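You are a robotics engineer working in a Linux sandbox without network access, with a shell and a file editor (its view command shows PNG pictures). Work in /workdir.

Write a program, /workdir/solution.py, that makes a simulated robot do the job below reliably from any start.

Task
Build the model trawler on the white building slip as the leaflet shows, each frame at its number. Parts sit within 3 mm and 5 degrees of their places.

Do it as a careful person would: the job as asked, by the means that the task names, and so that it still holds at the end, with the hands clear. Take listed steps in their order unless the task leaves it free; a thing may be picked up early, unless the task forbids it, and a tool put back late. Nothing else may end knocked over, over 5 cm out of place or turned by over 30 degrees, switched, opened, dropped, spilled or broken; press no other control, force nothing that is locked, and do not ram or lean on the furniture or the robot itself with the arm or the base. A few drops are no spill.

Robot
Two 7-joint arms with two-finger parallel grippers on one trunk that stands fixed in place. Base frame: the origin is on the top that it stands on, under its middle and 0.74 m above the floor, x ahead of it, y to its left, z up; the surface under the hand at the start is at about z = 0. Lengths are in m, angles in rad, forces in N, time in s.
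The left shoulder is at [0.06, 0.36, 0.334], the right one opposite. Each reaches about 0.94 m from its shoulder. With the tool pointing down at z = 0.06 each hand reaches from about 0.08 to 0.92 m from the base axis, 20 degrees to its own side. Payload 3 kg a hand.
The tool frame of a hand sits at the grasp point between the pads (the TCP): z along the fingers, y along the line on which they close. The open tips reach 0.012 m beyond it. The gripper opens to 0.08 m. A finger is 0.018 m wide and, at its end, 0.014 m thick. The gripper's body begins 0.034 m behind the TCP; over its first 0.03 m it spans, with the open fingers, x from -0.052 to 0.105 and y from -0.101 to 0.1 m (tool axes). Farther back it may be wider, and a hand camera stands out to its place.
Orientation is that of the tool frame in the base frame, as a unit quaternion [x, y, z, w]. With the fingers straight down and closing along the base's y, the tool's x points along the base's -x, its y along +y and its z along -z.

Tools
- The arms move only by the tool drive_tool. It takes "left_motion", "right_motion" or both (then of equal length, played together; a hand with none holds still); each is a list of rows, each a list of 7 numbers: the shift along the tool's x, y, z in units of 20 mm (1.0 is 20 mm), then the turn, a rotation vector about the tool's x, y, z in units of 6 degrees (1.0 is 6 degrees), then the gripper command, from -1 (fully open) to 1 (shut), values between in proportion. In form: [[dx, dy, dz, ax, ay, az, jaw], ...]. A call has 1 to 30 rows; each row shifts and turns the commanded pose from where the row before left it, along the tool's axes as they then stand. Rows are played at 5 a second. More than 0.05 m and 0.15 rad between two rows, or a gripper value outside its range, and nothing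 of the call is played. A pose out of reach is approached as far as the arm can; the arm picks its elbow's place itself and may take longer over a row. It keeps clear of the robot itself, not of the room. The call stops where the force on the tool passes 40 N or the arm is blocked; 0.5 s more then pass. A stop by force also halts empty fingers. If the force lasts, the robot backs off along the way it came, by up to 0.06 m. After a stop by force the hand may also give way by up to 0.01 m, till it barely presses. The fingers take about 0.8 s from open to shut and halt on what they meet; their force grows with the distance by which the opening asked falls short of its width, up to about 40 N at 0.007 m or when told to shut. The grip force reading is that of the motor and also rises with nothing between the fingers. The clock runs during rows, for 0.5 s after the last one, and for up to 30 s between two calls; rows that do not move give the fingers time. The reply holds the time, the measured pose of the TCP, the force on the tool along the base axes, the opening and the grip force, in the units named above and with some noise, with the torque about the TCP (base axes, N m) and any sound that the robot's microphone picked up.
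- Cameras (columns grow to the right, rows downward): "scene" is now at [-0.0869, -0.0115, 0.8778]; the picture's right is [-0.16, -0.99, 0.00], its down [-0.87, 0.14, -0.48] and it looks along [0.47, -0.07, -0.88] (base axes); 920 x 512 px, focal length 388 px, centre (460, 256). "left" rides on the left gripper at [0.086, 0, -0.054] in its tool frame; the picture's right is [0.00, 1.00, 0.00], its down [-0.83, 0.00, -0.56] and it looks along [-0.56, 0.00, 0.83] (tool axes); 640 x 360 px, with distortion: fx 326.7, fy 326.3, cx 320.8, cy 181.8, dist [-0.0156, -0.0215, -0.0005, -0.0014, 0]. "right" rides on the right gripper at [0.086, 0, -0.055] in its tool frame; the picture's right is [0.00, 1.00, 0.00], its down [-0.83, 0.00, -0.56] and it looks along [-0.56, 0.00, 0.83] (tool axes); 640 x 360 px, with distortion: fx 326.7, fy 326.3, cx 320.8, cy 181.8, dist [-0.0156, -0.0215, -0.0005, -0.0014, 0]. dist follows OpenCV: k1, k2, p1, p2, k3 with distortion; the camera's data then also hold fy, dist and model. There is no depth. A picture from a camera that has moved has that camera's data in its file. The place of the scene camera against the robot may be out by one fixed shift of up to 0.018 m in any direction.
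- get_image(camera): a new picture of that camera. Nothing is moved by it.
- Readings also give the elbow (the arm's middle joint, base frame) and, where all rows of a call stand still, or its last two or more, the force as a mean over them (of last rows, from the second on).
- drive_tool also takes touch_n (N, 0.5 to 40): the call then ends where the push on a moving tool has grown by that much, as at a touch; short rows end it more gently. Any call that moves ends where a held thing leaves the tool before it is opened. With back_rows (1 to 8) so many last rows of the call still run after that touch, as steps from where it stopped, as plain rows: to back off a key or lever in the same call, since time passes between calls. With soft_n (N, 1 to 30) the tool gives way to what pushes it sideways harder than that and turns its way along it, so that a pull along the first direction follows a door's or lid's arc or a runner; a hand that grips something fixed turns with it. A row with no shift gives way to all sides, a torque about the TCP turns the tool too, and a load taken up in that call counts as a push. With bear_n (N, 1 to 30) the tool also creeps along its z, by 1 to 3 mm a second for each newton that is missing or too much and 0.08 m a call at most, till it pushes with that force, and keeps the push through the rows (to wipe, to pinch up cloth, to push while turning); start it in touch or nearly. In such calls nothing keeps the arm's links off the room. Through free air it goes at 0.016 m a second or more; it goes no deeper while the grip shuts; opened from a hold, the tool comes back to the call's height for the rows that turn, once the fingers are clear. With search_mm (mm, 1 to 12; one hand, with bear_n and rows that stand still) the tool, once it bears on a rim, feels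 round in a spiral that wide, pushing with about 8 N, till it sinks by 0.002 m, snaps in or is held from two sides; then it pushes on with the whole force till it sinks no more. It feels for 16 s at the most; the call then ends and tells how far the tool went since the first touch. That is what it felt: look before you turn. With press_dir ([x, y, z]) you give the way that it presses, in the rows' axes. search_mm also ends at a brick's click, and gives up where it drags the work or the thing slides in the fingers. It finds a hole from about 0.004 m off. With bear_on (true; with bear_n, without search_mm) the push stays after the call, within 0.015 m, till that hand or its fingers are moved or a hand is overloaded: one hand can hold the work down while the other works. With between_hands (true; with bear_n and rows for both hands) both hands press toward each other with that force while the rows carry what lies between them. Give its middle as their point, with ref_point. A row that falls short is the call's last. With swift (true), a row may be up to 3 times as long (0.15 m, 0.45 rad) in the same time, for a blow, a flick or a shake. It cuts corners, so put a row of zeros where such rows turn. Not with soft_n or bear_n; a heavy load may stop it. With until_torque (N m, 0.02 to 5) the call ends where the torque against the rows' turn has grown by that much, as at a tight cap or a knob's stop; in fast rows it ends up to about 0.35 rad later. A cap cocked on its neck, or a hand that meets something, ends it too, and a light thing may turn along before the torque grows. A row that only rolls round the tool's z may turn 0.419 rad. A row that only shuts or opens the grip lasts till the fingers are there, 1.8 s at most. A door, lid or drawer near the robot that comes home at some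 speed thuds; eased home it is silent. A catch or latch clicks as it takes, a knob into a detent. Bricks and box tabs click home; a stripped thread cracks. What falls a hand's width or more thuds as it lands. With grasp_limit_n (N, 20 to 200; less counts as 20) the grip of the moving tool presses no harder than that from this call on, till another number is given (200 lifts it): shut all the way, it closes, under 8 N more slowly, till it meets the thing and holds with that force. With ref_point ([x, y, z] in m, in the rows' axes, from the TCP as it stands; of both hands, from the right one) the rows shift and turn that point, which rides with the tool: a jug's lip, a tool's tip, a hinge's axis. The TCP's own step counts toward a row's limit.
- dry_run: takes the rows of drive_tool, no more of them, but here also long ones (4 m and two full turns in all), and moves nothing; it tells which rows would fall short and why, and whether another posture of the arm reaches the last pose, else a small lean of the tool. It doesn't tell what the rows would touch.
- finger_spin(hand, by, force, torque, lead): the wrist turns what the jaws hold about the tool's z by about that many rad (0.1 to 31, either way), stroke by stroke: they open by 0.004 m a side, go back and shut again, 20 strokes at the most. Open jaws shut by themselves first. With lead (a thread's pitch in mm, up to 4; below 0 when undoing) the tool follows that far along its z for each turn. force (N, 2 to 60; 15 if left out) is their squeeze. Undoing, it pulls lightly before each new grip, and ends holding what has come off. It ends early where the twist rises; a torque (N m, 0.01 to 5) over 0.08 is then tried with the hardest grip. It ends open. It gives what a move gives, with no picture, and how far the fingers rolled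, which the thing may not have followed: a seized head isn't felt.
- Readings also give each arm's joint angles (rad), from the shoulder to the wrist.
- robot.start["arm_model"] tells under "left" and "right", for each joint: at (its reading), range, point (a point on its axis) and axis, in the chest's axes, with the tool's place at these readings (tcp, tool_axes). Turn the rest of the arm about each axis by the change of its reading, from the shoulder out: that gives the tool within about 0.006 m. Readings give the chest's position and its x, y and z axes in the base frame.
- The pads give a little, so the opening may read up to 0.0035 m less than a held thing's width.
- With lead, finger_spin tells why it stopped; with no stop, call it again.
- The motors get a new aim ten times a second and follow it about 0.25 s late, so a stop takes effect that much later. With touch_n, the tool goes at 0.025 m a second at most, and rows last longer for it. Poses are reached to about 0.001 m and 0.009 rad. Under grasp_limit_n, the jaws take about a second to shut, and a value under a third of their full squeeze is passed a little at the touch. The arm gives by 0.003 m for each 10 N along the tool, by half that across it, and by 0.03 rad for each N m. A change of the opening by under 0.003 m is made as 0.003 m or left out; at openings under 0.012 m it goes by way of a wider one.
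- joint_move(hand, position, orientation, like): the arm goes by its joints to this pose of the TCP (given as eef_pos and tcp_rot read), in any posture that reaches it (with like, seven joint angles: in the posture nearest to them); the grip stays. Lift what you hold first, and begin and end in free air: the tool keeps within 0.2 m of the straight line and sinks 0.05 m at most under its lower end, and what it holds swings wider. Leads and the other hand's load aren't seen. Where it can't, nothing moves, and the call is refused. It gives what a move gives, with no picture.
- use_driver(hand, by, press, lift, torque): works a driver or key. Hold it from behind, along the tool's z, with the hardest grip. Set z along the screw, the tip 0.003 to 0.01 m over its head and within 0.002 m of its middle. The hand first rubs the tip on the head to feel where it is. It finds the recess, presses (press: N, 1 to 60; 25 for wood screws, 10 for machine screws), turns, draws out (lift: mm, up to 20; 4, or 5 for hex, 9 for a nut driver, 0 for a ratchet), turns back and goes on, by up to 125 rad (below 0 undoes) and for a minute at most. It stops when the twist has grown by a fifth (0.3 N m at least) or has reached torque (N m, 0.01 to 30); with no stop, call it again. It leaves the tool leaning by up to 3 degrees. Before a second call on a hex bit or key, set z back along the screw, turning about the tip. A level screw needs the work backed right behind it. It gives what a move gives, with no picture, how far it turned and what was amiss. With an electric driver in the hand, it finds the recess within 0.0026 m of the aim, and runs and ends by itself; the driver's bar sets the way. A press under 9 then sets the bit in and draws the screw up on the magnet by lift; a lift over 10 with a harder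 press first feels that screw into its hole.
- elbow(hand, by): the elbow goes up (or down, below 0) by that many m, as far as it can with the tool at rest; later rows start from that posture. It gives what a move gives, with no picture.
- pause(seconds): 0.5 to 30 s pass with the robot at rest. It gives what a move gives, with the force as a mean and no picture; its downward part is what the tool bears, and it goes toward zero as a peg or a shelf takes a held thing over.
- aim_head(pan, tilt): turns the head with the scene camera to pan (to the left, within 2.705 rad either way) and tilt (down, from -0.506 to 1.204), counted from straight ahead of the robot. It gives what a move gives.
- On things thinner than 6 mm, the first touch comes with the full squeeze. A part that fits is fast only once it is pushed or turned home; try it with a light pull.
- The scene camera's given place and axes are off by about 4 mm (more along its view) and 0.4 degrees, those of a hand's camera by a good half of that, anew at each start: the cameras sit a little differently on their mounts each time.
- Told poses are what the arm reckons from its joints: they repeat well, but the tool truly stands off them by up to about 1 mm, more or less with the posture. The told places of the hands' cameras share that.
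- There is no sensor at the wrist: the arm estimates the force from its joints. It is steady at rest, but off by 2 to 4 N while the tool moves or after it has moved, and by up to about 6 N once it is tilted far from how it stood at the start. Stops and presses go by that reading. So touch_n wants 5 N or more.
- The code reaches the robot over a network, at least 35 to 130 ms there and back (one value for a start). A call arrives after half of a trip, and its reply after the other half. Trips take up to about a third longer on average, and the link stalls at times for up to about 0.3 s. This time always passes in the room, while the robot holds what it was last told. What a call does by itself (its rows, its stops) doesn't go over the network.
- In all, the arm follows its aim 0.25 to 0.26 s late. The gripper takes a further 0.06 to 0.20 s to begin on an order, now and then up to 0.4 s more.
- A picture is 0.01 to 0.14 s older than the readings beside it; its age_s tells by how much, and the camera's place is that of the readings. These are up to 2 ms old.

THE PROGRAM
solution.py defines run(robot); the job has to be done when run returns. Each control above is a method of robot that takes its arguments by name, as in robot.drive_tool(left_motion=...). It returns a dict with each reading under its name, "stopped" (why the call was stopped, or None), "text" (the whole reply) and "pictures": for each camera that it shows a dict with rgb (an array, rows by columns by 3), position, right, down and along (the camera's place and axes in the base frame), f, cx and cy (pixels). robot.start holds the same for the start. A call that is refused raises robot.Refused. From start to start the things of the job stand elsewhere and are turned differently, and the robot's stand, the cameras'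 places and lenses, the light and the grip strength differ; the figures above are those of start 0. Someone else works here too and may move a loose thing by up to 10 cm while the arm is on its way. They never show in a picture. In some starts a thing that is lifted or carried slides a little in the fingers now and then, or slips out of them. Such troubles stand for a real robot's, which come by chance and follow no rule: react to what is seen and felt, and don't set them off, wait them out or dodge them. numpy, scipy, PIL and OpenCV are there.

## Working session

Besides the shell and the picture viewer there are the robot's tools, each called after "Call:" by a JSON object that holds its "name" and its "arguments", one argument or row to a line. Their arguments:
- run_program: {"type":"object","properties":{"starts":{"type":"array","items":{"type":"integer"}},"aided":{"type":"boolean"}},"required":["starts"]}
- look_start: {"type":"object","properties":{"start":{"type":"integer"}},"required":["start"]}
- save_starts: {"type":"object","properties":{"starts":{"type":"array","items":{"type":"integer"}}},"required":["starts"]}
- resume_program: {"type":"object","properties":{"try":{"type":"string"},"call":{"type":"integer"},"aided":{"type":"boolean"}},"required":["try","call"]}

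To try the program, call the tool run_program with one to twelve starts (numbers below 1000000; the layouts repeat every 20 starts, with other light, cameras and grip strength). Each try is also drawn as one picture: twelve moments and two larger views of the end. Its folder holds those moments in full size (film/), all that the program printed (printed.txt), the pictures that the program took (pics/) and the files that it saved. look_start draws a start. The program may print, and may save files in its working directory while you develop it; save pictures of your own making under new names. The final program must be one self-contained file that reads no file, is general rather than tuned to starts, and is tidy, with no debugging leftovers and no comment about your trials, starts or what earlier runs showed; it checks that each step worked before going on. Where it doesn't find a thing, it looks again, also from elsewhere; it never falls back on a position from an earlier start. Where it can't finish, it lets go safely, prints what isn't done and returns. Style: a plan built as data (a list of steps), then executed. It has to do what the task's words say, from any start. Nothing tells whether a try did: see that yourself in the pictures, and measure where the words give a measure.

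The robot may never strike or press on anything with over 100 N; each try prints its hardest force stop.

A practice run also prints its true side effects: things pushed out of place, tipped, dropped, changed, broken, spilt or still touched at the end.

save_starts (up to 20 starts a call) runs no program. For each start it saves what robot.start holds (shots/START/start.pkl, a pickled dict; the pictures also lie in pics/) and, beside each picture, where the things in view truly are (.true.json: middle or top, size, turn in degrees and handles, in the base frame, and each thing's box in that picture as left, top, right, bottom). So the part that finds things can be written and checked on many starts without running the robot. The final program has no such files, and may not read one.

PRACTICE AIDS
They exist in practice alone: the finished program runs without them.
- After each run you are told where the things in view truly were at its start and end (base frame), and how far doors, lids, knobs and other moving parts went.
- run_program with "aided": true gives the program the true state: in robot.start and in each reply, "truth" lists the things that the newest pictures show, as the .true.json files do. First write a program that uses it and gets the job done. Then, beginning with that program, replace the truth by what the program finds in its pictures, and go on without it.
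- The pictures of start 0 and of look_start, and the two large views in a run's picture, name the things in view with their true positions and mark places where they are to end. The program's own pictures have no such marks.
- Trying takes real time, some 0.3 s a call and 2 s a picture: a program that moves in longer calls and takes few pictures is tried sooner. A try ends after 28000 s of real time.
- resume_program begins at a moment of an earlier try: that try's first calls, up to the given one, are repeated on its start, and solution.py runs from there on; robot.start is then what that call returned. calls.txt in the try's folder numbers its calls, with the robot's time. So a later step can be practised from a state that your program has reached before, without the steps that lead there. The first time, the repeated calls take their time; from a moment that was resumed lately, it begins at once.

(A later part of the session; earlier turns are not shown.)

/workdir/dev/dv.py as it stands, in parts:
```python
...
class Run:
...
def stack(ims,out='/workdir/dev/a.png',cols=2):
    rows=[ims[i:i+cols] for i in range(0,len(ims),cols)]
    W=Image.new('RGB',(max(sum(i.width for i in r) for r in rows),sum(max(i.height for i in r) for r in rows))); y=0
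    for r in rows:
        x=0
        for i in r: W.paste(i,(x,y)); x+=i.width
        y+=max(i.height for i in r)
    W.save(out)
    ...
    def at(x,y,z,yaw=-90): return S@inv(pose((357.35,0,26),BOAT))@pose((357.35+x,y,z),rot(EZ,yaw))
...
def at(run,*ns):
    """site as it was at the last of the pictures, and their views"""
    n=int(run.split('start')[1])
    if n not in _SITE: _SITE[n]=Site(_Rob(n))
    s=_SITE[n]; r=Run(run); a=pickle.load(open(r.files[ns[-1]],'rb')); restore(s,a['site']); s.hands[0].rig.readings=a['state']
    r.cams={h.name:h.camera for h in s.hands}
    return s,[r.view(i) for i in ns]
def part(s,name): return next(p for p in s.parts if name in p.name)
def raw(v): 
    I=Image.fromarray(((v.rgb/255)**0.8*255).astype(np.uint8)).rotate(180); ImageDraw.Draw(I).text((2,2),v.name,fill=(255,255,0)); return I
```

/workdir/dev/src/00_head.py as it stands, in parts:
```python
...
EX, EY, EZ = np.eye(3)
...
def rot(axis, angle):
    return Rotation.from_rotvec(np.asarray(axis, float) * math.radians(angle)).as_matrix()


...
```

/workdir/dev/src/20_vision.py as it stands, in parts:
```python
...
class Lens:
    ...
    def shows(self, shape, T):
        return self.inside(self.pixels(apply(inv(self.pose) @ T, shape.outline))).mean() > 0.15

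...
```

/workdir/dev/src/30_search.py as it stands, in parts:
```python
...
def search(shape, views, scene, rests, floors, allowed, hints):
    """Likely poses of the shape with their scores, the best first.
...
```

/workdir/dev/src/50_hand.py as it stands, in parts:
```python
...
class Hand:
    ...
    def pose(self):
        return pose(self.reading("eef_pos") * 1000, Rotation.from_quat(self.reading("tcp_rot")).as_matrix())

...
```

Call:
{"name": "run_program", "arguments": {
  "starts": [0,2,3,4,13,15,16,17],
  "aided": true
}}

```text
start 0: the program ran to its end; ended at 361 s after 184 calls; force stops 0; side effects: none; picture: runs/013_start0/film.png
truly, at the start (base frame, m): plywood keel middle [0.269, -0.018, 0.044], turned -90.0 degrees; hull frame middle [0.357, 0.26, 0.042], turned 0.0 degrees; hull frame middle [0.297, -0.28, 0.038], turned 0.0 degrees; hull frame middle [0.477, 0.26, 0.036], turned 0.0 degrees; hull frame middle [0.417, -0.28, 0.036], turned 0.0 degrees; hull frame middle [0.297, 0.26, 0.036], turned 0.0 degrees; hull frame middle [0.357, -0.28, 0.036], turned 0.0 degrees; hull frame middle [0.417, 0.26, 0.037], turned 0.0 degrees; brown stringer middle [0.217, 0.125, 0.02], turned -90.0 degrees; brown stringer middle [0.217, -0.145, 0.02], turned -90.0 degrees; aft deck middle [0.475, 0.09, 0.031], turned -90.0 degrees; fore deck middle [0.475, -0.109, 0.02], turned -90.0 degrees; trawler wheelhouse middle [0.554, -0.275, 0.025], turned 135.0 degrees; trawler mast middle [0.487, -0.325, 0.055], turned -90.0 degrees; leaflet middle [0.644, -0.002, 0.133], turned -89.0 degrees; building slip middle [0.357, 0.0, 0.023], turned -90.0 degrees
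truly, at the end (base frame, m): plywood keel middle [0.357, -0.017, 0.06], turned -90.0 degrees; hull frame middle [0.357, 0.11, 0.068], turned -90.0 degrees; hull frame middle [0.357, 0.07, 0.064], turned -90.0 degrees; hull frame middle [0.357, 0.03, 0.062], turned -90.0 degrees; hull frame middle [0.357, -0.01, 0.062], turned -90.0 degrees; hull frame middle [0.357, -0.05, 0.062], turned -91.0 degrees; hull frame middle [0.357, -0.089, 0.062], turned -90.0 degrees; hull frame middle [0.357, -0.13, 0.063], turned -90.0 degrees; brown stringer middle [0.217, 0.125, 0.02], turned -90.0 degrees; brown stringer middle [0.548, 0.319, 0.014], turned 180.0 degrees; aft deck middle [0.475, 0.09, 0.031], turned -90.0 degrees; fore deck middle [0.475, -0.109, 0.02], turned -90.0 degrees; trawler wheelhouse middle [0.555, -0.275, 0.025], turned 135.0 degrees; trawler mast middle [0.487, -0.325, 0.055], turned -90.0 degrees
seat the port stringer: the port stringer cannot be seated as it is held
seat the port stringer: there is no grasp that takes the port stringer to its seat
seat the port stringer: there is no grasp that takes the port stringer to its seat
seat the port stringer: there is no grasp that takes the port stringer to its seat
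seat the port stringer: there is no grasp that takes the port stringer to its seat
seat the port stringer: there is no grasp that takes the port stringer to its seat
Not done: seat the port stringer; seat the starboard stringer; seat the aft deck; seat the fore deck; seat the wheelhouse; seat the mast

start 2: the program ran to its end; ended at 483 s after 240 calls; force stops 0; side effects: trawler stringer0 is still touched; picture: runs/013_start2/film.png
truly, at the start (base frame, m): plywood keel middle [0.269, 0.083, 0.044], turned -90.0 degrees; hull frame middle [0.357, 0.36, 0.042], turned 0.0 degrees; hull frame middle [0.297, -0.18, 0.038], turned 0.0 degrees; hull frame middle [0.477, 0.36, 0.036], turned 0.0 degrees; hull frame middle [0.417, -0.18, 0.036], turned 0.0 degrees; hull frame middle [0.297, 0.36, 0.036], turned 0.0 degrees; hull frame middle [0.357, -0.18, 0.036], turned 0.0 degrees; hull frame middle [0.417, 0.36, 0.037], turned 0.0 degrees; brown stringer middle [0.217, 0.225, 0.02], turned -90.0 degrees; brown stringer middle [0.217, -0.045, 0.02], turned -90.0 degrees; aft deck middle [0.475, 0.19, 0.031], turned -90.0 degrees; fore deck middle [0.475, -0.009, 0.02], turned -90.0 degrees; trawler wheelhouse middle [0.519, -0.308, 0.025], turned 71.0 degrees; trawler mast middle [0.487, -0.225, 0.055], turned -90.0 degrees; leaflet middle [0.642, 0.09, 0.133], turned -90.0 degrees; building slip middle [0.357, 0.1, 0.023], turned -90.0 degrees
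truly, at the end (base frame, m): plywood keel middle [0.355, 0.083, 0.06], turned -90.0 degrees; hull frame middle [0.355, 0.21, 0.068], turned -90.0 degrees; hull frame middle [0.355, 0.171, 0.064], turned 90.0 degrees; hull frame middle [0.355, 0.131, 0.062], turned -90.0 degrees; hull frame middle [0.355, 0.091, 0.062], turned -90.0 degrees; hull frame middle [0.355, 0.051, 0.062], turned -90.0 degrees; hull frame middle [0.355, 0.011, 0.062], turned -90.0 degrees; hull frame middle [0.355, -0.029, 0.063], turned -90.0 degrees; brown stringer middle [0.218, 0.225, 0.082], turned -88.0 degrees; brown stringer middle [0.217, -0.045, 0.02], turned -90.0 degrees; aft deck middle [0.475, 0.19, 0.031], turned -90.0 degrees; fore deck middle [0.475, -0.009, 0.02], turned -90.0 degrees; trawler wheelhouse middle [0.518, -0.31, 0.025], turned 73.0 degrees; trawler mast middle [0.487, -0.225, 0.055], turned -90.0 degrees; building slip middle [0.357, 0.1, 0.023], turned -90.0 degrees; trawler kit board middle [0.357, 0.09, 0.025], turned -90.0 degrees
seat the port stringer: the right hand did not arrive: it fell short
seat the port stringer: the right hand has no clear way
seat the port stringer: the right hand has no clear way
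seat the port stringer: the right hand has no clear way
seat the port stringer: the right hand has no clear way
seat the port stringer: the right hand has no clear way
take the hands away: the right hand has no clear way
take the hands away: the right hand has no clear way
take the hands away: the right hand has no clear way
Not done: seat the port stringer; seat the starboard stringer; seat the aft deck; seat the fore deck; seat the wheelhouse; seat the mast

start 3: the program ran to its end; ended at 243 s after 120 calls; force stops 0; side effects: none; picture: runs/013_start3/film.png
truly, at the start (base frame, m): plywood keel middle [0.269, 0.082, 0.044], turned -90.0 degrees; hull frame middle [0.357, 0.36, 0.042], turned 0.0 degrees; hull frame middle [0.297, -0.18, 0.038], turned 0.0 degrees; hull frame middle [0.477, 0.36, 0.036], turned 0.0 degrees; hull frame middle [0.417, -0.18, 0.036], turned 0.0 degrees; hull frame middle [0.297, 0.36, 0.036], turned 0.0 degrees; hull frame middle [0.357, -0.18, 0.036], turned 0.0 degrees; hull frame middle [0.417, 0.36, 0.037], turned 0.0 degrees; brown stringer middle [0.217, 0.225, 0.02], turned -90.0 degrees; brown stringer middle [0.217, -0.045, 0.02], turned -90.0 degrees; aft deck middle [0.475, 0.19, 0.031], turned -90.0 degrees; fore deck middle [0.475, -0.009, 0.02], turned -90.0 degrees; trawler wheelhouse middle [0.401, -0.327, 0.02], turned 95.0 degrees; trawler mast middle [0.487, -0.225, 0.055], turned -90.0 degrees; leaflet middle [0.644, 0.105, 0.133], turned -90.0 degrees; building slip middle [0.357, 0.1, 0.023], turned -90.0 degrees
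truly, at the end (base frame, m): plywood keel middle [0.269, 0.082, 0.044], turned -90.0 degrees; hull frame middle [0.357, 0.36, 0.042], turned 0.0 degrees; hull frame middle [0.297, -0.18, 0.038], turned 0.0 degrees; hull frame middle [0.477, 0.36, 0.036], turned 0.0 degrees; hull frame middle [0.417, -0.18, 0.036], turned 0.0 degrees; hull frame middle [0.297, 0.36, 0.036], turned 0.0 degrees; hull frame middle [0.357, -0.18, 0.036], turned 0.0 degrees; hull frame middle [0.417, 0.36, 0.037], turned 0.0 degrees; brown stringer middle [0.217, 0.225, 0.02], turned -90.0 degrees; brown stringer middle [0.217, -0.045, 0.02], turned -90.0 degrees; aft deck middle [0.475, 0.19, 0.031], turned -90.0 degrees; fore deck middle [0.475, -0.009, 0.02], turned -90.0 degrees; trawler wheelhouse middle [0.401, -0.327, 0.02], turned 95.0 degrees; trawler mast middle [0.487, -0.225, 0.055], turned -90.0 degrees
find all parts: the left hand has no clear way
find all parts: the left hand has no clear way
find all parts: the wheelhouse is nowhere to be seen
Not done: find all parts; seat the keel; seat the frame 1; seat the frame 2; seat the frame 3; seat the frame 4; seat the frame 5; seat the frame 6; seat the frame 7; seat the port stringer; seat the starboard stringer; seat the aft deck; seat the fore deck; seat the wheelhouse; seat the mast

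start 4: the program ran to its end; ended at 617 s after 339 calls; force stops 0; side effects: none; picture: runs/013_start4/film.png
truly, at the start (base frame, m): plywood keel middle [0.269, 0.082, 0.044], turned -90.0 degrees; hull frame middle [0.357, 0.36, 0.042], turned 0.0 degrees; hull frame middle [0.297, -0.18, 0.038], turned 0.0 degrees; hull frame middle [0.477, 0.36, 0.036], turned 0.0 degrees; hull frame middle [0.417, -0.18, 0.036], turned 0.0 degrees; hull frame middle [0.297, 0.36, 0.036], turned 0.0 degrees; hull frame middle [0.357, -0.18, 0.036], turned 0.0 degrees; hull frame middle [0.417, 0.36, 0.037], turned 0.0 degrees; brown stringer middle [0.217, 0.225, 0.02], turned -90.0 degrees; brown stringer middle [0.217, -0.045, 0.02], turned -90.0 degrees; aft deck middle [0.475, 0.19, 0.031], turned -90.0 degrees; fore deck middle [0.475, -0.009, 0.02], turned -90.0 degrees; trawler wheelhouse middle [0.38, -0.303, 0.026], turned 115.0 degrees; trawler mast middle [0.487, -0.225, 0.055], turned -90.0 degrees; leaflet middle [0.642, 0.09, 0.133], turned -90.0 degrees; building slip middle [0.357, 0.1, 0.023], turned -90.0 degrees
truly, at the end (base frame, m): plywood keel middle [0.357, 0.083, 0.06], turned -90.0 degrees; hull frame middle [0.357, 0.211, 0.068], turned -90.0 degrees; hull frame middle [0.357, 0.17, 0.064], turned 90.0 degrees; hull frame middle [0.357, 0.13, 0.062], turned 90.0 degrees; hull frame middle [0.357, 0.09, 0.062], turned 90.0 degrees; hull frame middle [0.357, 0.051, 0.062], turned 90.0 degrees; hull frame middle [0.357, 0.011, 0.062], turned -87.0 degrees; hull frame middle [0.357, -0.029, 0.063], turned -90.0 degrees; brown stringer middle [0.378, 0.109, 0.081], turned -90.0 degrees; aft deck middle [0.357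, 0.168, 0.107], turned -90.0 degrees; fore deck middle [0.357, 0.006, 0.096], turned -90.0 degrees; trawler wheelhouse middle [0.356, 0.15, 0.123], turned -90.0 degrees; trawler mast middle [0.357, -0.013, 0.134], turned 101.0 degrees
seat the starboard stringer: the right hand did not arrive: it fell short
The trawler is built.

start 13: the program ran to its end; ended at 545 s after 319 calls; force stops 0; side effects: none; picture: runs/013_start13/film.png
truly, at the start (base frame, m): plywood keel middle [0.269, -0.118, 0.044], turned -90.0 degrees; hull frame middle [0.357, 0.16, 0.042], turned 0.0 degrees; hull frame middle [0.297, -0.38, 0.038], turned 0.0 degrees; hull frame middle [0.477, 0.16, 0.036], turned 0.0 degrees; hull frame middle [0.417, -0.38, 0.036], turned 0.0 degrees; hull frame middle [0.297, 0.16, 0.036], turned 0.0 degrees; hull frame middle [0.357, -0.38, 0.036], turned 0.0 degrees; hull frame middle [0.417, 0.16, 0.037], turned 0.0 degrees; brown stringer middle [0.217, 0.025, 0.02], turned -90.0 degrees; brown stringer middle [0.217, -0.245, 0.02], turned -90.0 degrees; aft deck middle [0.475, -0.01, 0.031], turned -90.0 degrees; fore deck middle [0.475, -0.209, 0.02], turned -90.0 degrees; trawler wheelhouse middle [0.477, -0.506, 0.025], turned 148.0 degrees; trawler mast middle [0.487, -0.425, 0.055], turned -90.0 degrees; leaflet middle [0.644, -0.069, 0.133], turned -89.0 degrees; building slip middle [0.357, -0.1, 0.023], turned -90.0 degrees
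truly, at the end (base frame, m): plywood keel middle [0.359, -0.117, 0.06], turned -90.0 degrees; hull frame middle [0.359, 0.01, 0.068], turned -90.0 degrees; hull frame middle [0.359, -0.03, 0.064], turned -90.0 degrees; hull frame middle [0.359, -0.07, 0.062], turned -90.0 degrees; hull frame middle [0.359, -0.11, 0.062], turned -90.0 degrees; hull frame middle [0.359, -0.149, 0.062], turned -90.0 degrees; hull frame middle [0.359, -0.19, 0.062], turned 90.0 degrees; hull frame middle [0.359, -0.23, 0.063], turned -90.0 degrees; brown stringer middle [0.382, -0.09, 0.079], turned -90.0 degrees; brown stringer middle [0.217, -0.245, 0.02], turned -90.0 degrees; aft deck middle [0.475, -0.01, 0.031], turned -90.0 degrees; fore deck middle [0.475, -0.209, 0.02], turned -90.0 degrees; trawler wheelhouse middle [0.477, -0.506, 0.025], turned 149.0 degrees; trawler mast middle [0.487, -0.425, 0.055], turned -90.0 degrees
find all parts: the right hand did not arrive: it fell short
seat the starboard stringer: the left hand did not arrive: it fell short
seat the starboard stringer: the left hand did not arrive: it fell short
seat the starboard stringer: the left hand did not arrive: it fell short
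seat the starboard stringer: the left hand did not arrive: it fell short
seat the starboard stringer: the left hand did not arrive: it fell short
seat the starboard stringer: the left hand did not arrive: it fell short
Not done: seat the starboard stringer; seat the aft deck; seat the fore deck; seat the wheelhouse; seat the mast

start 15: the program ran to its end; ended at 406 s after 217 calls; force stops 0; side effects: none; picture: runs/013_start15/film.png
truly, at the start (base frame, m): plywood keel middle [0.269, -0.067, 0.044], turned -90.0 degrees; hull frame middle [0.357, 0.21, 0.042], turned 0.0 degrees; hull frame middle [0.297, -0.33, 0.038], turned 0.0 degrees; hull frame middle [0.477, 0.21, 0.036], turned 0.0 degrees; hull frame middle [0.417, -0.33, 0.036], turned 0.0 degrees; hull frame middle [0.297, 0.21, 0.036], turned 0.0 degrees; hull frame middle [0.357, -0.33, 0.036], turned 0.0 degrees; hull frame middle [0.417, 0.21, 0.037], turned 0.0 degrees; brown stringer middle [0.217, -0.195, 0.02], turned -90.0 degrees; aft deck middle [0.475, 0.04, 0.031], turned -90.0 degrees; fore deck middle [0.475, -0.159, 0.02], turned -90.0 degrees; trawler wheelhouse middle [0.339, -0.421, 0.029], turned -76.0 degrees; trawler mast middle [0.487, -0.375, 0.055], turned -90.0 degrees; leaflet middle [0.642, -0.06, 0.133], turned -90.0 degrees; building slip middle [0.357, -0.05, 0.023], turned -90.0 degrees; trawler kit board middle [0.357, -0.06, 0.025], turned -90.0 degrees
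truly, at the end (base frame, m): plywood keel middle [0.357, -0.067, 0.06], turned -90.0 degrees; hull frame middle [0.357, 0.06, 0.068], turned -90.0 degrees; hull frame middle [0.357, 0.02, 0.064], turned 90.0 degrees; hull frame middle [0.357, -0.02, 0.062], turned 90.0 degrees; hull frame middle [0.357, -0.06, 0.062], turned -90.0 degrees; hull frame middle [0.357, -0.1, 0.062], turned 90.0 degrees; hull frame middle [0.357, -0.14, 0.062], turned -90.0 degrees; hull frame middle [0.357, -0.179, 0.063], turned 90.0 degrees; brown stringer middle [0.217, 0.075, 0.02], turned -90.0 degrees; brown stringer middle [0.467, 0.27, 0.015], turned -1.0 degrees; aft deck middle [0.475, 0.04, 0.031], turned -90.0 degrees; fore deck middle [0.475, -0.159, 0.02], turned -90.0 degrees; trawler wheelhouse middle [0.339, -0.421, 0.029], turned -76.0 degrees; trawler mast middle [0.487, -0.375, 0.055], turned -90.0 degrees; leaflet middle [0.636, 0.4, 0.913], turned -90.0 degrees; leaflet middle [0.636, -0.476, 0.913], turned -90.0 degrees
seat the port stringer: the port stringer cannot be seated as it is held
seat the port stringer: there is no grasp that takes the port stringer to its seat
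seat the port stringer: there is no grasp that takes the port stringer to its seat
seat the port stringer: there is no grasp that takes the port stringer to its seat
seat the port stringer: there is no grasp that takes the port stringer to its seat
seat the port stringer: there is no grasp that takes the port stringer to its seat
Not done: seat the port stringer; seat the starboard stringer; seat the aft deck; seat the fore deck; seat the wheelhouse; seat the mast

start 16: the program ran to its end; ended at 425 s after 233 calls; force stops 0; side effects: none; picture: runs/013_start16/film.png
truly, at the start (base frame, m): plywood keel middle [0.269, 0.032, 0.044], turned -90.0 degrees; hull frame middle [0.357, 0.31, 0.042], turned 0.0 degrees; hull frame middle [0.297, -0.23, 0.038], turned 0.0 degrees; hull frame middle [0.477, 0.31, 0.036], turned 0.0 degrees; hull frame middle [0.417, -0.23, 0.036], turned 0.0 degrees; hull frame middle [0.297, 0.31, 0.036], turned 0.0 degrees; hull frame middle [0.357, -0.23, 0.036], turned 0.0 degrees; hull frame middle [0.417, 0.31, 0.037], turned 0.0 degrees; brown stringer middle [0.217, 0.175, 0.02], turned -90.0 degrees; brown stringer middle [0.217, -0.095, 0.02], turned -90.0 degrees; aft deck middle [0.475, 0.14, 0.031], turned -90.0 degrees; fore deck middle [0.475, -0.059, 0.02], turned -90.0 degrees; trawler wheelhouse middle [0.536, -0.282, 0.029], turned -114.0 degrees; trawler mast middle [0.487, -0.275, 0.055], turned -90.0 degrees; leaflet middle [0.642, 0.04, 0.133], turned -90.0 degrees
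truly, at the end (base frame, m): plywood keel middle [0.358, 0.033, 0.06], turned -90.0 degrees; hull frame middle [0.359, 0.16, 0.068], turned 90.0 degrees; hull frame middle [0.359, 0.12, 0.064], turned 88.0 degrees; hull frame middle [0.359, 0.08, 0.062], turned 90.0 degrees; hull frame middle [0.359, 0.04, 0.062], turned 90.0 degrees; hull frame middle [0.359, 0.0, 0.062], turned -90.0 degrees; hull frame middle [0.359, -0.04, 0.062], turned -90.0 degrees; hull frame middle [0.359, -0.08, 0.063], turned -90.0 degrees; brown stringer middle [0.381, 0.06, 0.079], turned -90.0 degrees; brown stringer middle [0.467, 0.371, 0.015], turned 0.0 degrees; aft deck middle [0.475, 0.14, 0.031], turned -90.0 degrees; fore deck middle [0.475, -0.059, 0.02], turned -90.0 degrees; trawler wheelhouse middle [0.535, -0.282, 0.029], turned -114.0 degrees; trawler mast middle [0.487, -0.275, 0.055], turned -90.0 degrees
seat the starboard stringer: the starboard stringer cannot be seated as it is held
seat the starboard stringer: there is no grasp that takes the starboard stringer to its seat
seat the starboard stringer: there is no grasp that takes the starboard stringer to its seat
seat the starboard stringer: there is no grasp that takes the starboard stringer to its seat
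seat the starboard stringer: there is no grasp that takes the starboard stringer to its seat
seat the starboard stringer: there is no grasp that takes the starboard stringer to its seat
Not done: seat the starboard stringer; seat the aft deck; seat the fore deck; seat the wheelhouse; seat the mast

start 17: the program ran to its end; ended at 641 s after 359 calls; force stops 0; side effects: none; picture: runs/013_start17/film.png
truly, at the start (base frame, m): plywood keel middle [0.269, 0.082, 0.044], turned -90.0 degrees; hull frame middle [0.357, 0.36, 0.042], turned 0.0 degrees; hull frame middle [0.297, -0.18, 0.038], turned 0.0 degrees; hull frame middle [0.477, 0.36, 0.036], turned 0.0 degrees; hull frame middle [0.417, -0.18, 0.036], turned 0.0 degrees; hull frame middle [0.297, 0.36, 0.036], turned 0.0 degrees; hull frame middle [0.357, -0.18, 0.036], turned 0.0 degrees; hull frame middle [0.417, 0.36, 0.037], turned 0.0 degrees; brown stringer middle [0.217, 0.225, 0.02], turned -90.0 degrees; brown stringer middle [0.217, -0.045, 0.02], turned -90.0 degrees; aft deck middle [0.475, 0.19, 0.031], turned -90.0 degrees; fore deck middle [0.475, -0.009, 0.02], turned -90.0 degrees; trawler wheelhouse middle [0.441, -0.286, 0.029], turned -166.0 degrees; trawler mast middle [0.487, -0.225, 0.055], turned -90.0 degrees; leaflet middle [0.642, 0.09, 0.133], turned -90.0 degrees; building slip middle [0.357, 0.1, 0.023], turned -90.0 degrees
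truly, at the end (base frame, m): plywood keel middle [0.357, 0.082, 0.06], turned -90.0 degrees; hull frame middle [0.357, 0.21, 0.068], turned -91.0 degrees; hull frame middle [0.357, 0.17, 0.064], turned 89.0 degrees; hull frame middle [0.357, 0.13, 0.062], turned -91.0 degrees; hull frame middle [0.357, 0.09, 0.062], turned -91.0 degrees; hull frame middle [0.357, 0.05, 0.062], turned -91.0 degrees; hull frame middle [0.357, 0.01, 0.062], turned 90.0 degrees; hull frame middle [0.357, -0.03, 0.063], turned -90.0 degrees; brown stringer middle [0.378, 0.11, 0.081], turned 90.0 degrees; aft deck middle [0.357, 0.167, 0.107], turned -90.0 degrees; fore deck middle [0.357, 0.005, 0.096], turned -90.0 degrees; trawler wheelhouse middle [0.358, 0.15, 0.123], turned -90.0 degrees; trawler mast middle [0.358, -0.014, 0.134], turned -144.0 degrees
seat the keel: the keel does not go into its seat
seat the starboard stringer: the right hand did not arrive: it fell short
The trawler is built.
```

```bash
cd /workdir/dev; python3 lg.py 013 | cut -c1-420; grep -h -B3 "fell short" ../runs/013_start{2,4,13,17}/log.txt | cut -c1-190 | head -36
```

```text
== 013_start0
#153 frame 7: L T-0 SLID43(0.57>0.70 #3 [2.0 0.2 -1.3 0.0 1.3 -0.0]) 
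#168 port stringer: L SLID46(0.75>0.88 #2 [0.1 0.4 -2.0 0.0 6.5 0.0]) PLAN_PUT=no !!#177/46 the port stringer cannot be seated as it is held PLAN_PUT=no >>hand_over !!#177/46 there is no grasp that takes the port stringer to its seat PLAN_PUT=no >>hand_over !!#177/46 there is no grasp that takes the port stringer to its seat PLAN_PUT=no >>hand_over !!#177/46 there is no grasp that takes the port stringer to its seat 
#177 take the hands away: >>set_down T0 t=361
== 013_start13
#28 find all parts: !!#45/20 joint_move was refused: it found no way there; nothing moved !!#47/20 joint_move was refused: it found no way there; nothing moved !!#48/20 the right hand did not arrive: it fell short 
#196 frame 7: L T-0 SLID57(0.67>0.74 #9 [3.5 -0.1 -7.0 0.0 -7.2 0.0]) 
#234 starboard stringer: L !!#236/63 joint_move was refused: it found no way there; nothing moved !!#242/63 the left hand did not arrive: it fell short L !!#255/67 joint_move was refused: it found no way there; nothing moved !!#256/67 the left hand did not arrive: it fell short L !!#267/71 joint_move was refused: it found no way there; nothing moved !!#270/71 the left hand did not arrive: it fell short L !!#281/75 jo
#309 take the hands away: >>set_down t=545
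== 013_start15
#185 frame 7: L T-0 SLID59(0.61>0.68 #3 [2.2 -0.1 -1.2 -0.1 1.6 0.2]) 
#201 port stringer: L SLID62(0.75>0.84 #2 [0.2 0.4 -0.9 0.0 7.5 0.2]) PLAN_PUT=no !!#211/62 the port stringer cannot be seated as it is held PLAN_PUT=no >>hand_over !!#211/62 there is no grasp that takes the port stringer to its seat PLAN_PUT=no >>hand_over !!#211/62 there is no grasp that takes the port stringer to its seat PLAN_PUT=no >>hand_over !!#211/62 there is no grasp that takes the port stringer to its seat 
#211 take the hands away: >>set_down T1 t=406
== 013_start16
#157 frame 7: L SLID42(0.62>0.82 #3 [3.0 0.4 -2.4 0.1 1.7 -0.0]) T48 S. T24 S. 
#183 port stringer: R T-1 SLID48(0.71>0.80 #9 [0.1 0.5 -0.7 -0.0 -4.1 0.0]) T2 
#214 starboard stringer: L SLID54(0.72>0.88 #2 [0.3 0.5 -2.0 0.0 7.0 0.1]) PLAN_PUT=no !!#226/54 the starboard stringer cannot be seated as it is held PLAN_PUT=no >>hand_over !!#226/54 there is no grasp that takes the starboard stringer to its seat PLAN_PUT=no >>hand_over !!#226/54 there is no grasp that takes the starboard stringer to its seat PLAN_PUT=no >>hand_over !!#226/54 there is no grasp that takes the starbo
#226 take the hands away: >>set_down T1 t=425
== 013_start17
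#31 keel: R T6 S. SLID15(0.56>0.62 #3 [1.3 0.6 -0.0 0.0 3.9 0.6]) T6 S. SLID17(0.57>0.66 #8 [-0.9 -0.0 -5.8 -0.0 3.2 -0.4]) SLID18(0.67>0.73 #3 [-0.5 0.2 -2.5 -0.0 -2.2 -0.3]) >>set_down T-2 !!#63/18 the keel does not go into its seat R SLID24(0.71>0.79 #3 [-0.8 -0.2 -1.1 0.0 -1.7 0.1]) T7 S. 
#110 frame 2: L T24 S. hull?35(0.46, 0.78) 
#225 port stringer: L SLID57(0.74>0.86 #8 [-0.5 0.5 -3.6 -0.0 2.1 0.1]) T-1 
#247 starboard stringer: R !!#249/61 joint_move was refused: it found no way there; nothing moved !!#254/61 the right hand did not arrive: it fell short R !!#264/65 joint_move was refused: it found no way there; nothing moved T-1 
#341 mast: R mast?83(0.53, 0.84) T-0 
#356 take the hands away: >>set_down t=641
== 013_start2
#62 frame 2: L SLID22(0.31>0.73 #7 [1.8 -0.3 -1.7 0.0 5.3 0.1]) T25 S. SLID24(0.57>0.71 #3 [-0.2 0.2 -0.4 -0.0 2.9 -0.3]) hull?25(0.43, 0.84) 
#87 frame 3: L SLID27(0.70>0.76 #8 [1.7 -0.5 -7.4 -0.0 0.9 0.1]) T25 S. 
#107 frame 4: R hull?32(0.44, 0.8) T-0 
#158 frame 7: L T-0 SLID45(0.65>0.73 #3 [2.8 -0.1 -2.3 -0.0 1.6 -0.0]) T48 S. T24 S. T24 S. INSERT=no T46 S. T22 S. 
#210 port stringer: R !!#212/49 joint_move was refused: it found no way there; nothing moved !!#217/49 the right hand did not arrive: it fell short R !!#227/53 joint_move was refused: it found no way there; nothing moved !!#238/54 the right hand has no clear way !!#238/54 the right hand has no clear way !!#238/54 the right hand has no clear way !!#238/54 the right hand has no clear way !!#238/54 the right hand has no
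#238 take the hands away: >>set_down !!#238/54 the right hand has no clear way >>set_down !!#238/54 the right hand has no clear way >>set_down !!#238/54 the right hand has no clear way t=483
== 013_start3
#28 find all parts: !!#52/24 the left hand has no clear way !!#68/32 the left hand has no clear way !!#119/56 the wheelhouse is nowhere to be seen 
#119 take the hands away: >>set_down t=243
== 013_start4
#31 keel: R SLID14(0.74>0.85 #3 [1.2 0.4 -0.8 -0.0 0.8 0.2]) T6 S. 
#156 frame 7: L T1 SLID44(0.68>0.79 #3 [2.5 0.2 -1.3 -0.0 1.6 -0.1]) T24 S. T24 S. T14 S. 
#195 port stringer: L T-0 SLID50(0.74>0.84 #10 [-1.1 -0.2 2.9 0.0 -11.7 -0.0]) T1 
#222 starboard stringer: R !!#224/54 joint_move was refused: it found no way there; nothing moved !!#229/54 the right hand did not arrive: it fell short R !!#239/58 joint_move was refused: it found no way there; nothing moved SLID60(0.78>0.86 #5 [-0.8 0.4 3.4 0.0 -14.6 -0.0]) hull?61(0.47, 0.87) T-1 
#302 wheelhouse: R T7 T7 T1 weak75(0.40>0.45 #4 [-0.8 -0.2 0.6 0.0 -8.0 -0.0]) hull?76(0.42, 0.64) 
#336 take the hands away: >>set_down t=617
#215 t445   d r [289.8 177.  217.1] err [ 0.   0.5 -0.6] [-0.1  0.   0.2] F [-0.6  0.9  1.8] w19.7 
#216 t447   d r [248.6 233.8 140.7] err [-0.3  0.2  0.3] [-0.1  0.   0. ] F [ 0.3 -0.4  0.5] w19.7 
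#217 t448   d r [216.6 260.7  87.5] err [ 3.6 -2.5  6.6] [-0.1  0.   0.2] F [ 0.9 -2.   1.2] w19.7 
#217 t448 !!TROUBLE the right hand did not arrive: it fell short
--
#227 t456   d r [290.7 175.9 217. ] err [ 0.2 -0.6 -0. ] [-0.2  0.1 -0. ] F [-0.4  0.1  0.4] w19.6 
#228 t458   d r [249.8 232.7 140.6] err [ 0.9 -0.3 -0. ] [-0.1 -0.   0. ] F [-0.8 -0.1  0.9] w19.6 
#229 t459   d r [217.8 259.7  87.5] err [ 2.9 -1.5  3.8] [-0.1 -0.   0. ] F [-0.6 -0.2  1. ] w19.6 
#229 t459 !!TROUBLE the right hand did not arrive: it fell short
--
#47 t106   d r [ 36.5 132.4 165.7] err [ 0.1 -0.5 -0.3] [ 0.4 -0.1  0.1] F [ 0.4 -0.4 -0.5] w79.9 
#47 t106 !!TROUBLE joint_move was refused: it found no way there; nothing moved
#48 t108   d r [-67.3 128.8 150.3] err [60.6  2.3  8.9] [-0.2  0.   0.2] F [0.9 0.5 0.6] w79.9 
#48 t108 !!TROUBLE the right hand did not arrive: it fell short
--
#240 t426   d l [ 269.7 -234.3  181.6] err [-1.  -0.7  0. ] [ 0.1 -0.1 -0.3] F [ 0.   0.4 -0.1] w20.5 
#241 t428   d l [ 228.4 -277.2  109. ] err [0.  0.  0.1] [ 0.2 -0.   0. ] F [0.1 0.8 2. ] w20.5 
#242 t428   d l [ 216.8 -285.4   89.7] err [11.2  7.8 17.7] [0.3 0.5 3.4] F [-0.5  0.5  1.9] w20.5 
#242 t428 !!TROUBLE the left hand did not arrive: it fell short
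--
#255 t451   j l [ 267.1 -280.4   88.9] err [0.1 0.  0.2] [-0.  -0.1 -0.3] F [0.3 0.4 1.7] w79.9 
#255 t451 !!TROUBLE joint_move was refused: it found no way there; nothing moved
#256 t452   d l [ 217.1 -280.4   88.9] err [19.4  0.3 -0.2] [-0.1 -0.2 -0.1] F [0.5 0.2 0.9] w79.9 
#256 t452 !!TROUBLE the left hand did not arrive: it fell short
--
#268 t473   d l [ 251.3 -268.3  100.1] err [-0.2  0.2 -0. ] [-0.   0.1  0.1] F [-0.1 -0.6  0.5] w79.9 
#269 t474   d l [ 235.2 -274.4   95.1] err [2.5 0.7 0.5] [-0.   0.5  2.4] F [0.2 0.2 1.5] w79.9 
#270 t475   d l [ 219.  -279.8   90.3] err [18.9  6.1  5.4] [ 1.5  4.9 16. ] F [0.1 0.1 1.7] w79.9 
#270 t475 !!TROUBLE the left hand did not arrive: it fell short
--
#281 t494 !!TROUBLE joint_move was refused: it found no way there; nothing moved
#282 t496   d l [ 251.2 -272.6  100.2] err [ 0.1 -0.4  0.3] [ 0.2 -0.2  0.3] F [0.1 0.2 0.2] w79.9 
#283 t497   d l [ 235.3 -279.1   95.1] err [5.  2.  1.3] [0.7 1.2 4.4] F [0.4 0.3 1.1] w79.9 
#283 t497 !!TROUBLE the left hand did not arrive: it fell short
--
#295 t518   j l [ 267.2 -280.2   88.9] err [-0.1  0.2 -0.4] [-0.1 -0.  -0.1] F [ 0.2 -1.1  0.8] w79.9 
```

```bash
cd /workdir/dev; cat > tr.py <<'EOF'
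import sys,re,glob
for run in sorted(glob.glob(f'/workdir/runs/{sys.argv[1]}*')):
    out=[]
    for l in open(run+'/log.txt'):
        l=re.sub(r'\s+',' ',l).replace('[ ','[').replace(' ]',']')
        m=re.search(r'SNAP (\d+) \w+ (seat|hand_over) TRUE (.*?) d(\[.*?\]) yaw (\S+) tilt (\d+)',l)
        if 'SNAP' in l: last=m
        if 'HAS_SLID' in l and last and ('True' in l or int(last.group(6))>1): out.append(f"{last.group(1)} {last.group(3)} {last.group(4)} t{last.group(6)} {'Y' if 'True' in l else 'N'}")
    print(run[-8:],'; '.join(out))
EOF
python3 tr.py 013; sed -n '/STEP seat the keel/,/STEP seat the frame 1/p' ../runs/013_start17/log.txt | grep -v "FIT keel" | cut -c1-170 | head -50
```

```text
3_start0 43 frame 7 [-0.8 -0.5 -0.3] t1 Y; 46 port stringer [0.3 -0.4 0.4] t1 Y
_start13 49 frame 5 [0.2 1. -0.1] t2 N; 57 frame 7 [-0.2 0.5 -0.1] t0 Y
_start15 35 frame 1 [0.2 -1.1 -0.2] t2 N; 43 frame 3 [-0.1 0.1 -1.3] t2 N; 59 frame 7 [0.1 0. -0.8] t1 Y; 62 port stringer [0.3 0.5 0.1] t0 Y
_start16 42 frame 7 [0.7 0.4 -0.1] t0 Y; 47 port stringer [0. 0.9 -0.3] t2 N; 48 port stringer [-0.6 -0.5 -0.1] t2 Y; 49 port stringer [-0.5 0.8 2.2] t5 N; 50 port stringer [-0.7 0.3 4.2] t4 N; 54 starboard stringer [0.8 -0.4 0.1] t3 Y
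_start17 15 keel [-0.5 0.1 4.5] t0 Y; 16 keel [1. 2.8 3.2] t4 N; 17 keel [0. 1.3 4.6] t0 Y; 18 keel [0.1 1.6 4.] t4 Y; 24 keel [0.2 0.9 -0.5] t0 Y; 25 keel [-0.5 -0.3 -0.7] t2 N; 34 frame 2 [-0.7 -1. -0.1] t2 N; 57 port stringer [-0.2 0.2 -0.1] t0 Y; 58 port stringer [-0.2 0.3 3.5] t2 N; 59 port stringer [-0.5 -0.7 4.1] t2 N; 67 starboard stringer [0.3 1.3 0.4] t4 N; 68 starboard stringer [-0.6 0.8 -0.3] t4 N
3_start2 22 frame 2 [-0.7 -0.4 -6.5] t4 Y; 24 frame 2 [-0.2 0.4 0.1] t3 Y; 27 frame 3 [-0.6 0.2 0.4] t1 Y; 45 frame 7 [-0.3 0.4 -0.3] t2 Y; 47 frame 7 [-3.4 -0.7 -1.8] t3 N
3_start3 
3_start4 14 keel [-0.1 -1.1 -0.3] t0 Y; 24 frame 2 [-1. 0.8 0.1] t2 N; 44 frame 7 [0.2 -0.1 -0.3] t0 Y; 46 frame 7 [-2.4 0.1 -1.1] t2 N; 49 port stringer [-0.1 0.1 -0.1] t2 N; 50 port stringer [-0.7 1.1 -0.6] t2 Y; 51 port stringer [0. -1.3 4.2] t8 N; 52 port stringer [0.3 -1.7 5.7] t5 N; 60 starboard stringer [0. 1.3 -0.2] t4 Y; 61 starboard stringer [0.8 1.9 0.4] t7 N; 62 starboard stringer [0.4 1.5 3.3] t2 N
#31 t45 === STEP seat the keel
#31 t45 PLAN keel [269.2  99.9  70. ] yaw -89.9 tilt 0.1 right at [  8.   0. -12.] x [ 1. -0.  0.] z [ 0.  0. -1.] cost 0.00 open 30.0
#32 t77   j r [269.2  91.9  98. ] err [-0.4  0.1 -0.2] [-0. -0. -0.] F [ 0.6  0.  -1.6] w79.9 
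#33 t79   grip (np.float64(30.0),) 30.0 0.1 F [ 0.5  0.1 -1.6]
#34 t79 SNAP 13 right pick_up  TRUE keel d[-0.2 -0.4  0.5] yaw -90.0 tilt 0
#35 t82   dT r [269.   91.5  58.1] err [ 0.1  0.6 -0.2] [-0. -0. -0.] F [2.  0.1 0.3] w30.0 
#36 t83   grip (0,) 4.0 42.2 F [1.7 0.1 0.5]
#37 t85   d r [269.   91.5 123.1] err [-0.   0.  -0.4] [-0. -0. -0.] F [-0.1 -0.2 -1.4] w4.0 
#37 t85 PLAN_PUT 20.0
#37 t85 PLAN_PUT 20.0
#38 t86   j r [357.4  92.5 123. ] err [ 0.3 -0.2 -0.2] [ 0.  -0.1 -0. ] F [ 1.1  0.7 -1.5] w4.0 
#39 t86 SNAP 14 right seat  TRUE keel d[ 0.3  0.8 -0.4] yaw -90.0 tilt 0
#39 t86 HAS_SLID False
#39 t86   FIT slip s0.96 m0.87 n360 d [-0.04  0.3  -0.06 -0.    0.01 -0.04] [357.6  99.9  25.7] yaw -90.0 tilt 0.1
#40 t89   d r [357.5  92.5  88.7] err [-0.3  0.2  0. ] [ 0.  -0.1 -0. ] F [ 0.8  1.  -1. ] w4.0 
#41 t90   dT r [357.5  92.5  72.2] err [-0.4 -0.5  7.9] [ 0.3 -0.1  0.1] F [-0.3  0.6 -1.3] w4.0 ght hand): the force on the tool changed by as muc
#42 t109   dS r [357.1  92.7  70. ] err [0. 0. 0.] [0. 0. 0.] F [-2.7  0.6  4.8] w4.0 
#43 t109   d r [357.1  92.7  71.5] err [-0.  -0.7 -1.5] [0.  0.2 1. ] F [-2.   1.6 -0.1] w4.0 
#44 t110   dT r [357.1  92.7  41.5] err [ 0.1 -0.7 28.5] [0.  0.2 0.6] F [-1.   0.7 -0.5] w4.0 ght hand): the force on the tool changed by as muc
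#44 t110 INSERT True
#45 t110 SNAP 15 right seat  TRUE keel d[-0.5  0.1  4.5] yaw -90.0 tilt 0
#45 t110 HAS_SLID True
#46 t112   d r [357.2  92.   83. ] err [-0.3 -0.1 -0.7] [-0.1 -0.1  1.1] F [ 0.9 -0.8 -1.4] w4.0 
#46 t112 PLAN_PUT 20.0
#47 t114   d r [357.2  92.  131.2] err [-0.9 -0.5 -0.4] [-0.2 -0.2  0.8] F [ 0.7 -0.1 -1.6] w4.0 
#48 t115   j r [358.1  93.8 123.1] err [ 0.3 -0.3  0.2] [ 0.1 -0.2 -0. ] F [ 0.5 -0.6 -0.7] w4.0 
#49 t115 SNAP 16 right seat  TRUE keel d[1.  2.8 3.2] yaw -90.0 tilt 4
#49 t115 HAS_SLID False
#49 t115   FIT slip s0.90 m0.87 n355 d [ 0.13  0.12 -0.15  0.    0.01 -0.03] [357.4  99.8  25.6] yaw -90.0 tilt 0.1
#50 t118   d r [357.3  93.6  88.6] err [0.5 0.2 0.1] [ 0.1 -0.2 -0. ] F [-0.2 -1.  -0.9] w4.0 
#51 t119   dT r [357.3  93.6  72.1] err [0.3 0.2 7.6] [-0.6 -0.2 -0.1] F [ 0.1 -1.1  0.1] w4.0 ght hand): the force on the tool changed by as muc
#52 t124   dS r [356.8  92.   69.8] err [0. 0. 0.] [0. 0. 0.] F [ 0.7 -1.4  1.6] w4.0 ght hand): it sank and bears again, or is held fro
#53 t125   d r [356.8  92.   71.3] err [ 0.1 -0.1 -0.6] [0. 0. 0.] F [ 1.  -0.5 -0.9] w4.0 
#54 t126   dT r [356.8  92.   41.3] err [ 0.2  0.2 28.5] [-0.   0.2  0. ] F [ 1.  -0.7 -0.1] w4.0 ght hand): the force on the tool changed by as muc
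#54 t126 INSERT True
#55 t126 SNAP 17 right seat  TRUE keel d[0.  1.3 4.6] yaw -90.0 tilt 0
#55 t126 HAS_SLID True
#56 t128   d r [357.   92.2  82.8] err [-0.5 -0.2  0. ] [0. 0. 0.] F [ 0.5 -0.4 -1.1] w4.0 
#56 t128 PLAN_PUT 20.0
#57 t130   d r [357.   92.2 130.2] err [-0.1 -0.5 -0.3] [0. 0. 0.] F [-0.2 -0.4 -1.1] w4.0 
#58 t131   j r [357.3  92.6 123.2] err [-0.5  0.2 -0.5] [ 0.1  0.1 -0.1] F [-0.5 -0.5 -0.7] w4.0 
#59 t131 SNAP 18 right seat  TRUE keel d[0.1 1.6 4. ] yaw -90.0 tilt 4
#59 t131 HAS_SLID True
#59 t131 >> set_down
#60 t133   j r [267.3  -0.7 125.8] err [-0.4 -0.  -0.1] [0. 0. 0.] F [ 0.5  0.8 -1.7] w4.0 
#61 t137   dT r [267.3  -0.7  67.2] err [-0.2  0.1 -0.4] [0. 0. 0.] F [ 1.3  0.1 -1. ] w4.0 
#62 t138   grip (20,) 20.1 0.2 F [ 1.3  0.1 -0.6]
#63 t140   d r [267.3  -0.7 136.9] err [ 0.2 -0.5 -0.2] [0. 0. 0.] F [ 1.4  0.3 -0.6] w20.1 
#63 t140 !!TROUBLE the keel does not go into its seat
#64 t141   j r [369.   56.3 191.9] err [ 0.4  0.4 -0.3] [-0.1 -0.  -0.3] F [ 1.6 -0.3 -0.3] w20.1 
```

```bash
cd /workdir/dev; export OMP_NUM_THREADS=1 OPENBLAS_NUM_THREADS=1; grep -E "IDENT wheel" ../runs/013_start3/log.txt | cut -c1-200 | head -12;  grep -E "IDENT wheel" ../runs/013_start13/log.txt | cut -c1-200 | head -3; python3 - <<'EOF'
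from dv import *
s,vs=at('013_start3',*range(33)); w=part(s,'wheel'); R=rot(EZ,95)@rot(EY,-86); w.pose=pose(np.array([401,-327,20])-2*R[:,2],R)
vv=[v for v in vs if v.shows(w.shape,w.pose)]; print([v.name for v in vv])
stack([raw(v).resize((427,240)) for v in vv[:9]],cols=3)
EOF
```

```text
#28 t41 IDENT wheelhouse 1.3s s0.21 m0.99 n10 [150.  308.1  17. ] yaw -124.6 tilt 0.0 | s0.23 m0.98 n38 [170.2 -94.5  42.5] yaw 43.6 tilt 78.4 | s0.17 m0.98 n25 [ 155.3 -131.6   27. ] yaw 127.2 tilt 0
#32 t76 IDENT wheelhouse 0.9s s0.00 m0.00 n0 [ 264.  -205.8   27. ] yaw 75.8 tilt 0.0 | s0.00 m0.00 n0 [ 265.9 -206.3   27. ] yaw -99.1 tilt 0.0 | s0.00 m0.00 n0 [ 255.1 -210.8   30. ] yaw -29.3 tilt 
#36 t85 IDENT wheelhouse 0.7s s0.36 m0.78 n21 [-231.4  221.7   36.7] yaw -105.1 tilt 0.0 | s0.32 m0.78 n22 [-246.   230.7   26.9] yaw -106.8 tilt 0.0 | s0.31 m0.76 n25 [-264.5  239.7   17. ] yaw -102.
#40 t94 IDENT wheelhouse 0.5s s0.22 m1.00 n24 [-335.9  100.4   42.3] yaw 69.7 tilt 86.0 | s0.28 m1.00 n23 [-327.5   93.8   37.5] yaw 112.5 tilt 63.8 | s0.20 m1.00 n61 [-328.3  107.3   33.5] yaw 162.3 
#44 t101 IDENT wheelhouse 0.4s s0.12 m0.24 n280 [-238.8   75.2   29.1] yaw 77.2 tilt 86.0 | s0.14 m0.32 n310 [-254.7   80.    40. ] yaw -167.1 tilt 86.0
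#48 t110 IDENT wheelhouse 0.7s s0.22 m0.56 n66 [380.6 754.   35.9] yaw -54.8 tilt 0.0 | s0.21 m0.45 n35 [382.  763.2  36.2] yaw -145.9 tilt 0.0 | s0.25 m0.34 n12 [347.3 796.9  24.4] yaw -142.1 tilt 69
#52 t118 IDENT wheelhouse 0.6s s0.45 m0.65 n19 [-187.3  494.5   19.6] yaw 137.3 tilt 84.2 | s0.38 m0.33 n26 [-167.7  492.    23.4] yaw -64.4 tilt 2.6 | s0.25 m0.15 n13 [145.8 791.6  30. ] yaw -37.2 ti
#60 t129 IDENT wheelhouse 0.6s s0.08 m0.70 n34 [207.9  54.7  22.4] yaw 177.1 tilt 9.0 | s0.00 m0.00 n0 [181.2 367.   19.1] yaw -79.1 tilt 86.0 | s0.00 m0.00 n0 [199.  346.4  45.3] yaw -68.3 tilt 86.0
#64 t137 IDENT wheelhouse 0.6s s0.35 m0.81 n20 [-265.4  241.4   17.6] yaw -99.7 tilt 12.2 | s0.37 m0.77 n19 [-237.9  253.4   28.5] yaw 56.9 tilt 18.2 | s0.31 m0.75 n24 [-267.2  266.4   17. ] yaw 66.7 
#68 t145 IDENT wheelhouse 0.5s s0.21 m0.69 n116 [-146.3  140.4   29.1] yaw -1.9 tilt 86.0 | s0.24 m0.55 n88 [-162.4  134.6   19.1] yaw -178.9 tilt 86.0 | s0.23 m0.57 n90 [-165.2  133.5   29.1] yaw -17
#76 t158 IDENT wheelhouse 0.7s s0.12 m1.00 n11 [109.9 -57.5  29.1] yaw -101.4 tilt 86.0 | s0.09 m1.00 n16 [109.  -47.4  30. ] yaw 42.2 tilt 86.0 | s0.06 m1.00 n14 [112.1 -51.   30. ] yaw -140.1 tilt 8
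#80 t168 IDENT wheelhouse 0.6s s0.35 m0.78 n18 [-275.4  248.3   17. ] yaw -109.3 tilt 0.0 | s0.29 m0.80 n17 [-250.4  256.6   33. ] yaw 71.9 tilt 75.4 | s0.20 m0.39 n20 [-271.6  271.3   20. ] yaw 55.7 
#28 t42 IDENT wheelhouse 1.8s s0.72 m0.40 n125 [ 478.3 -504.7   22.5] yaw -32.3 tilt 14.3 | s0.70 m0.39 n137 [ 477.2 -504.9   25.3] yaw -32.8 tilt 14.2 | s0.52 m0.59 n147 [ 480.  -507.9   29. ] yaw 14
['000_right_find_slip', '005_right_survey', '006_right_survey', '014_left_locate', '026_left_check_board']
```

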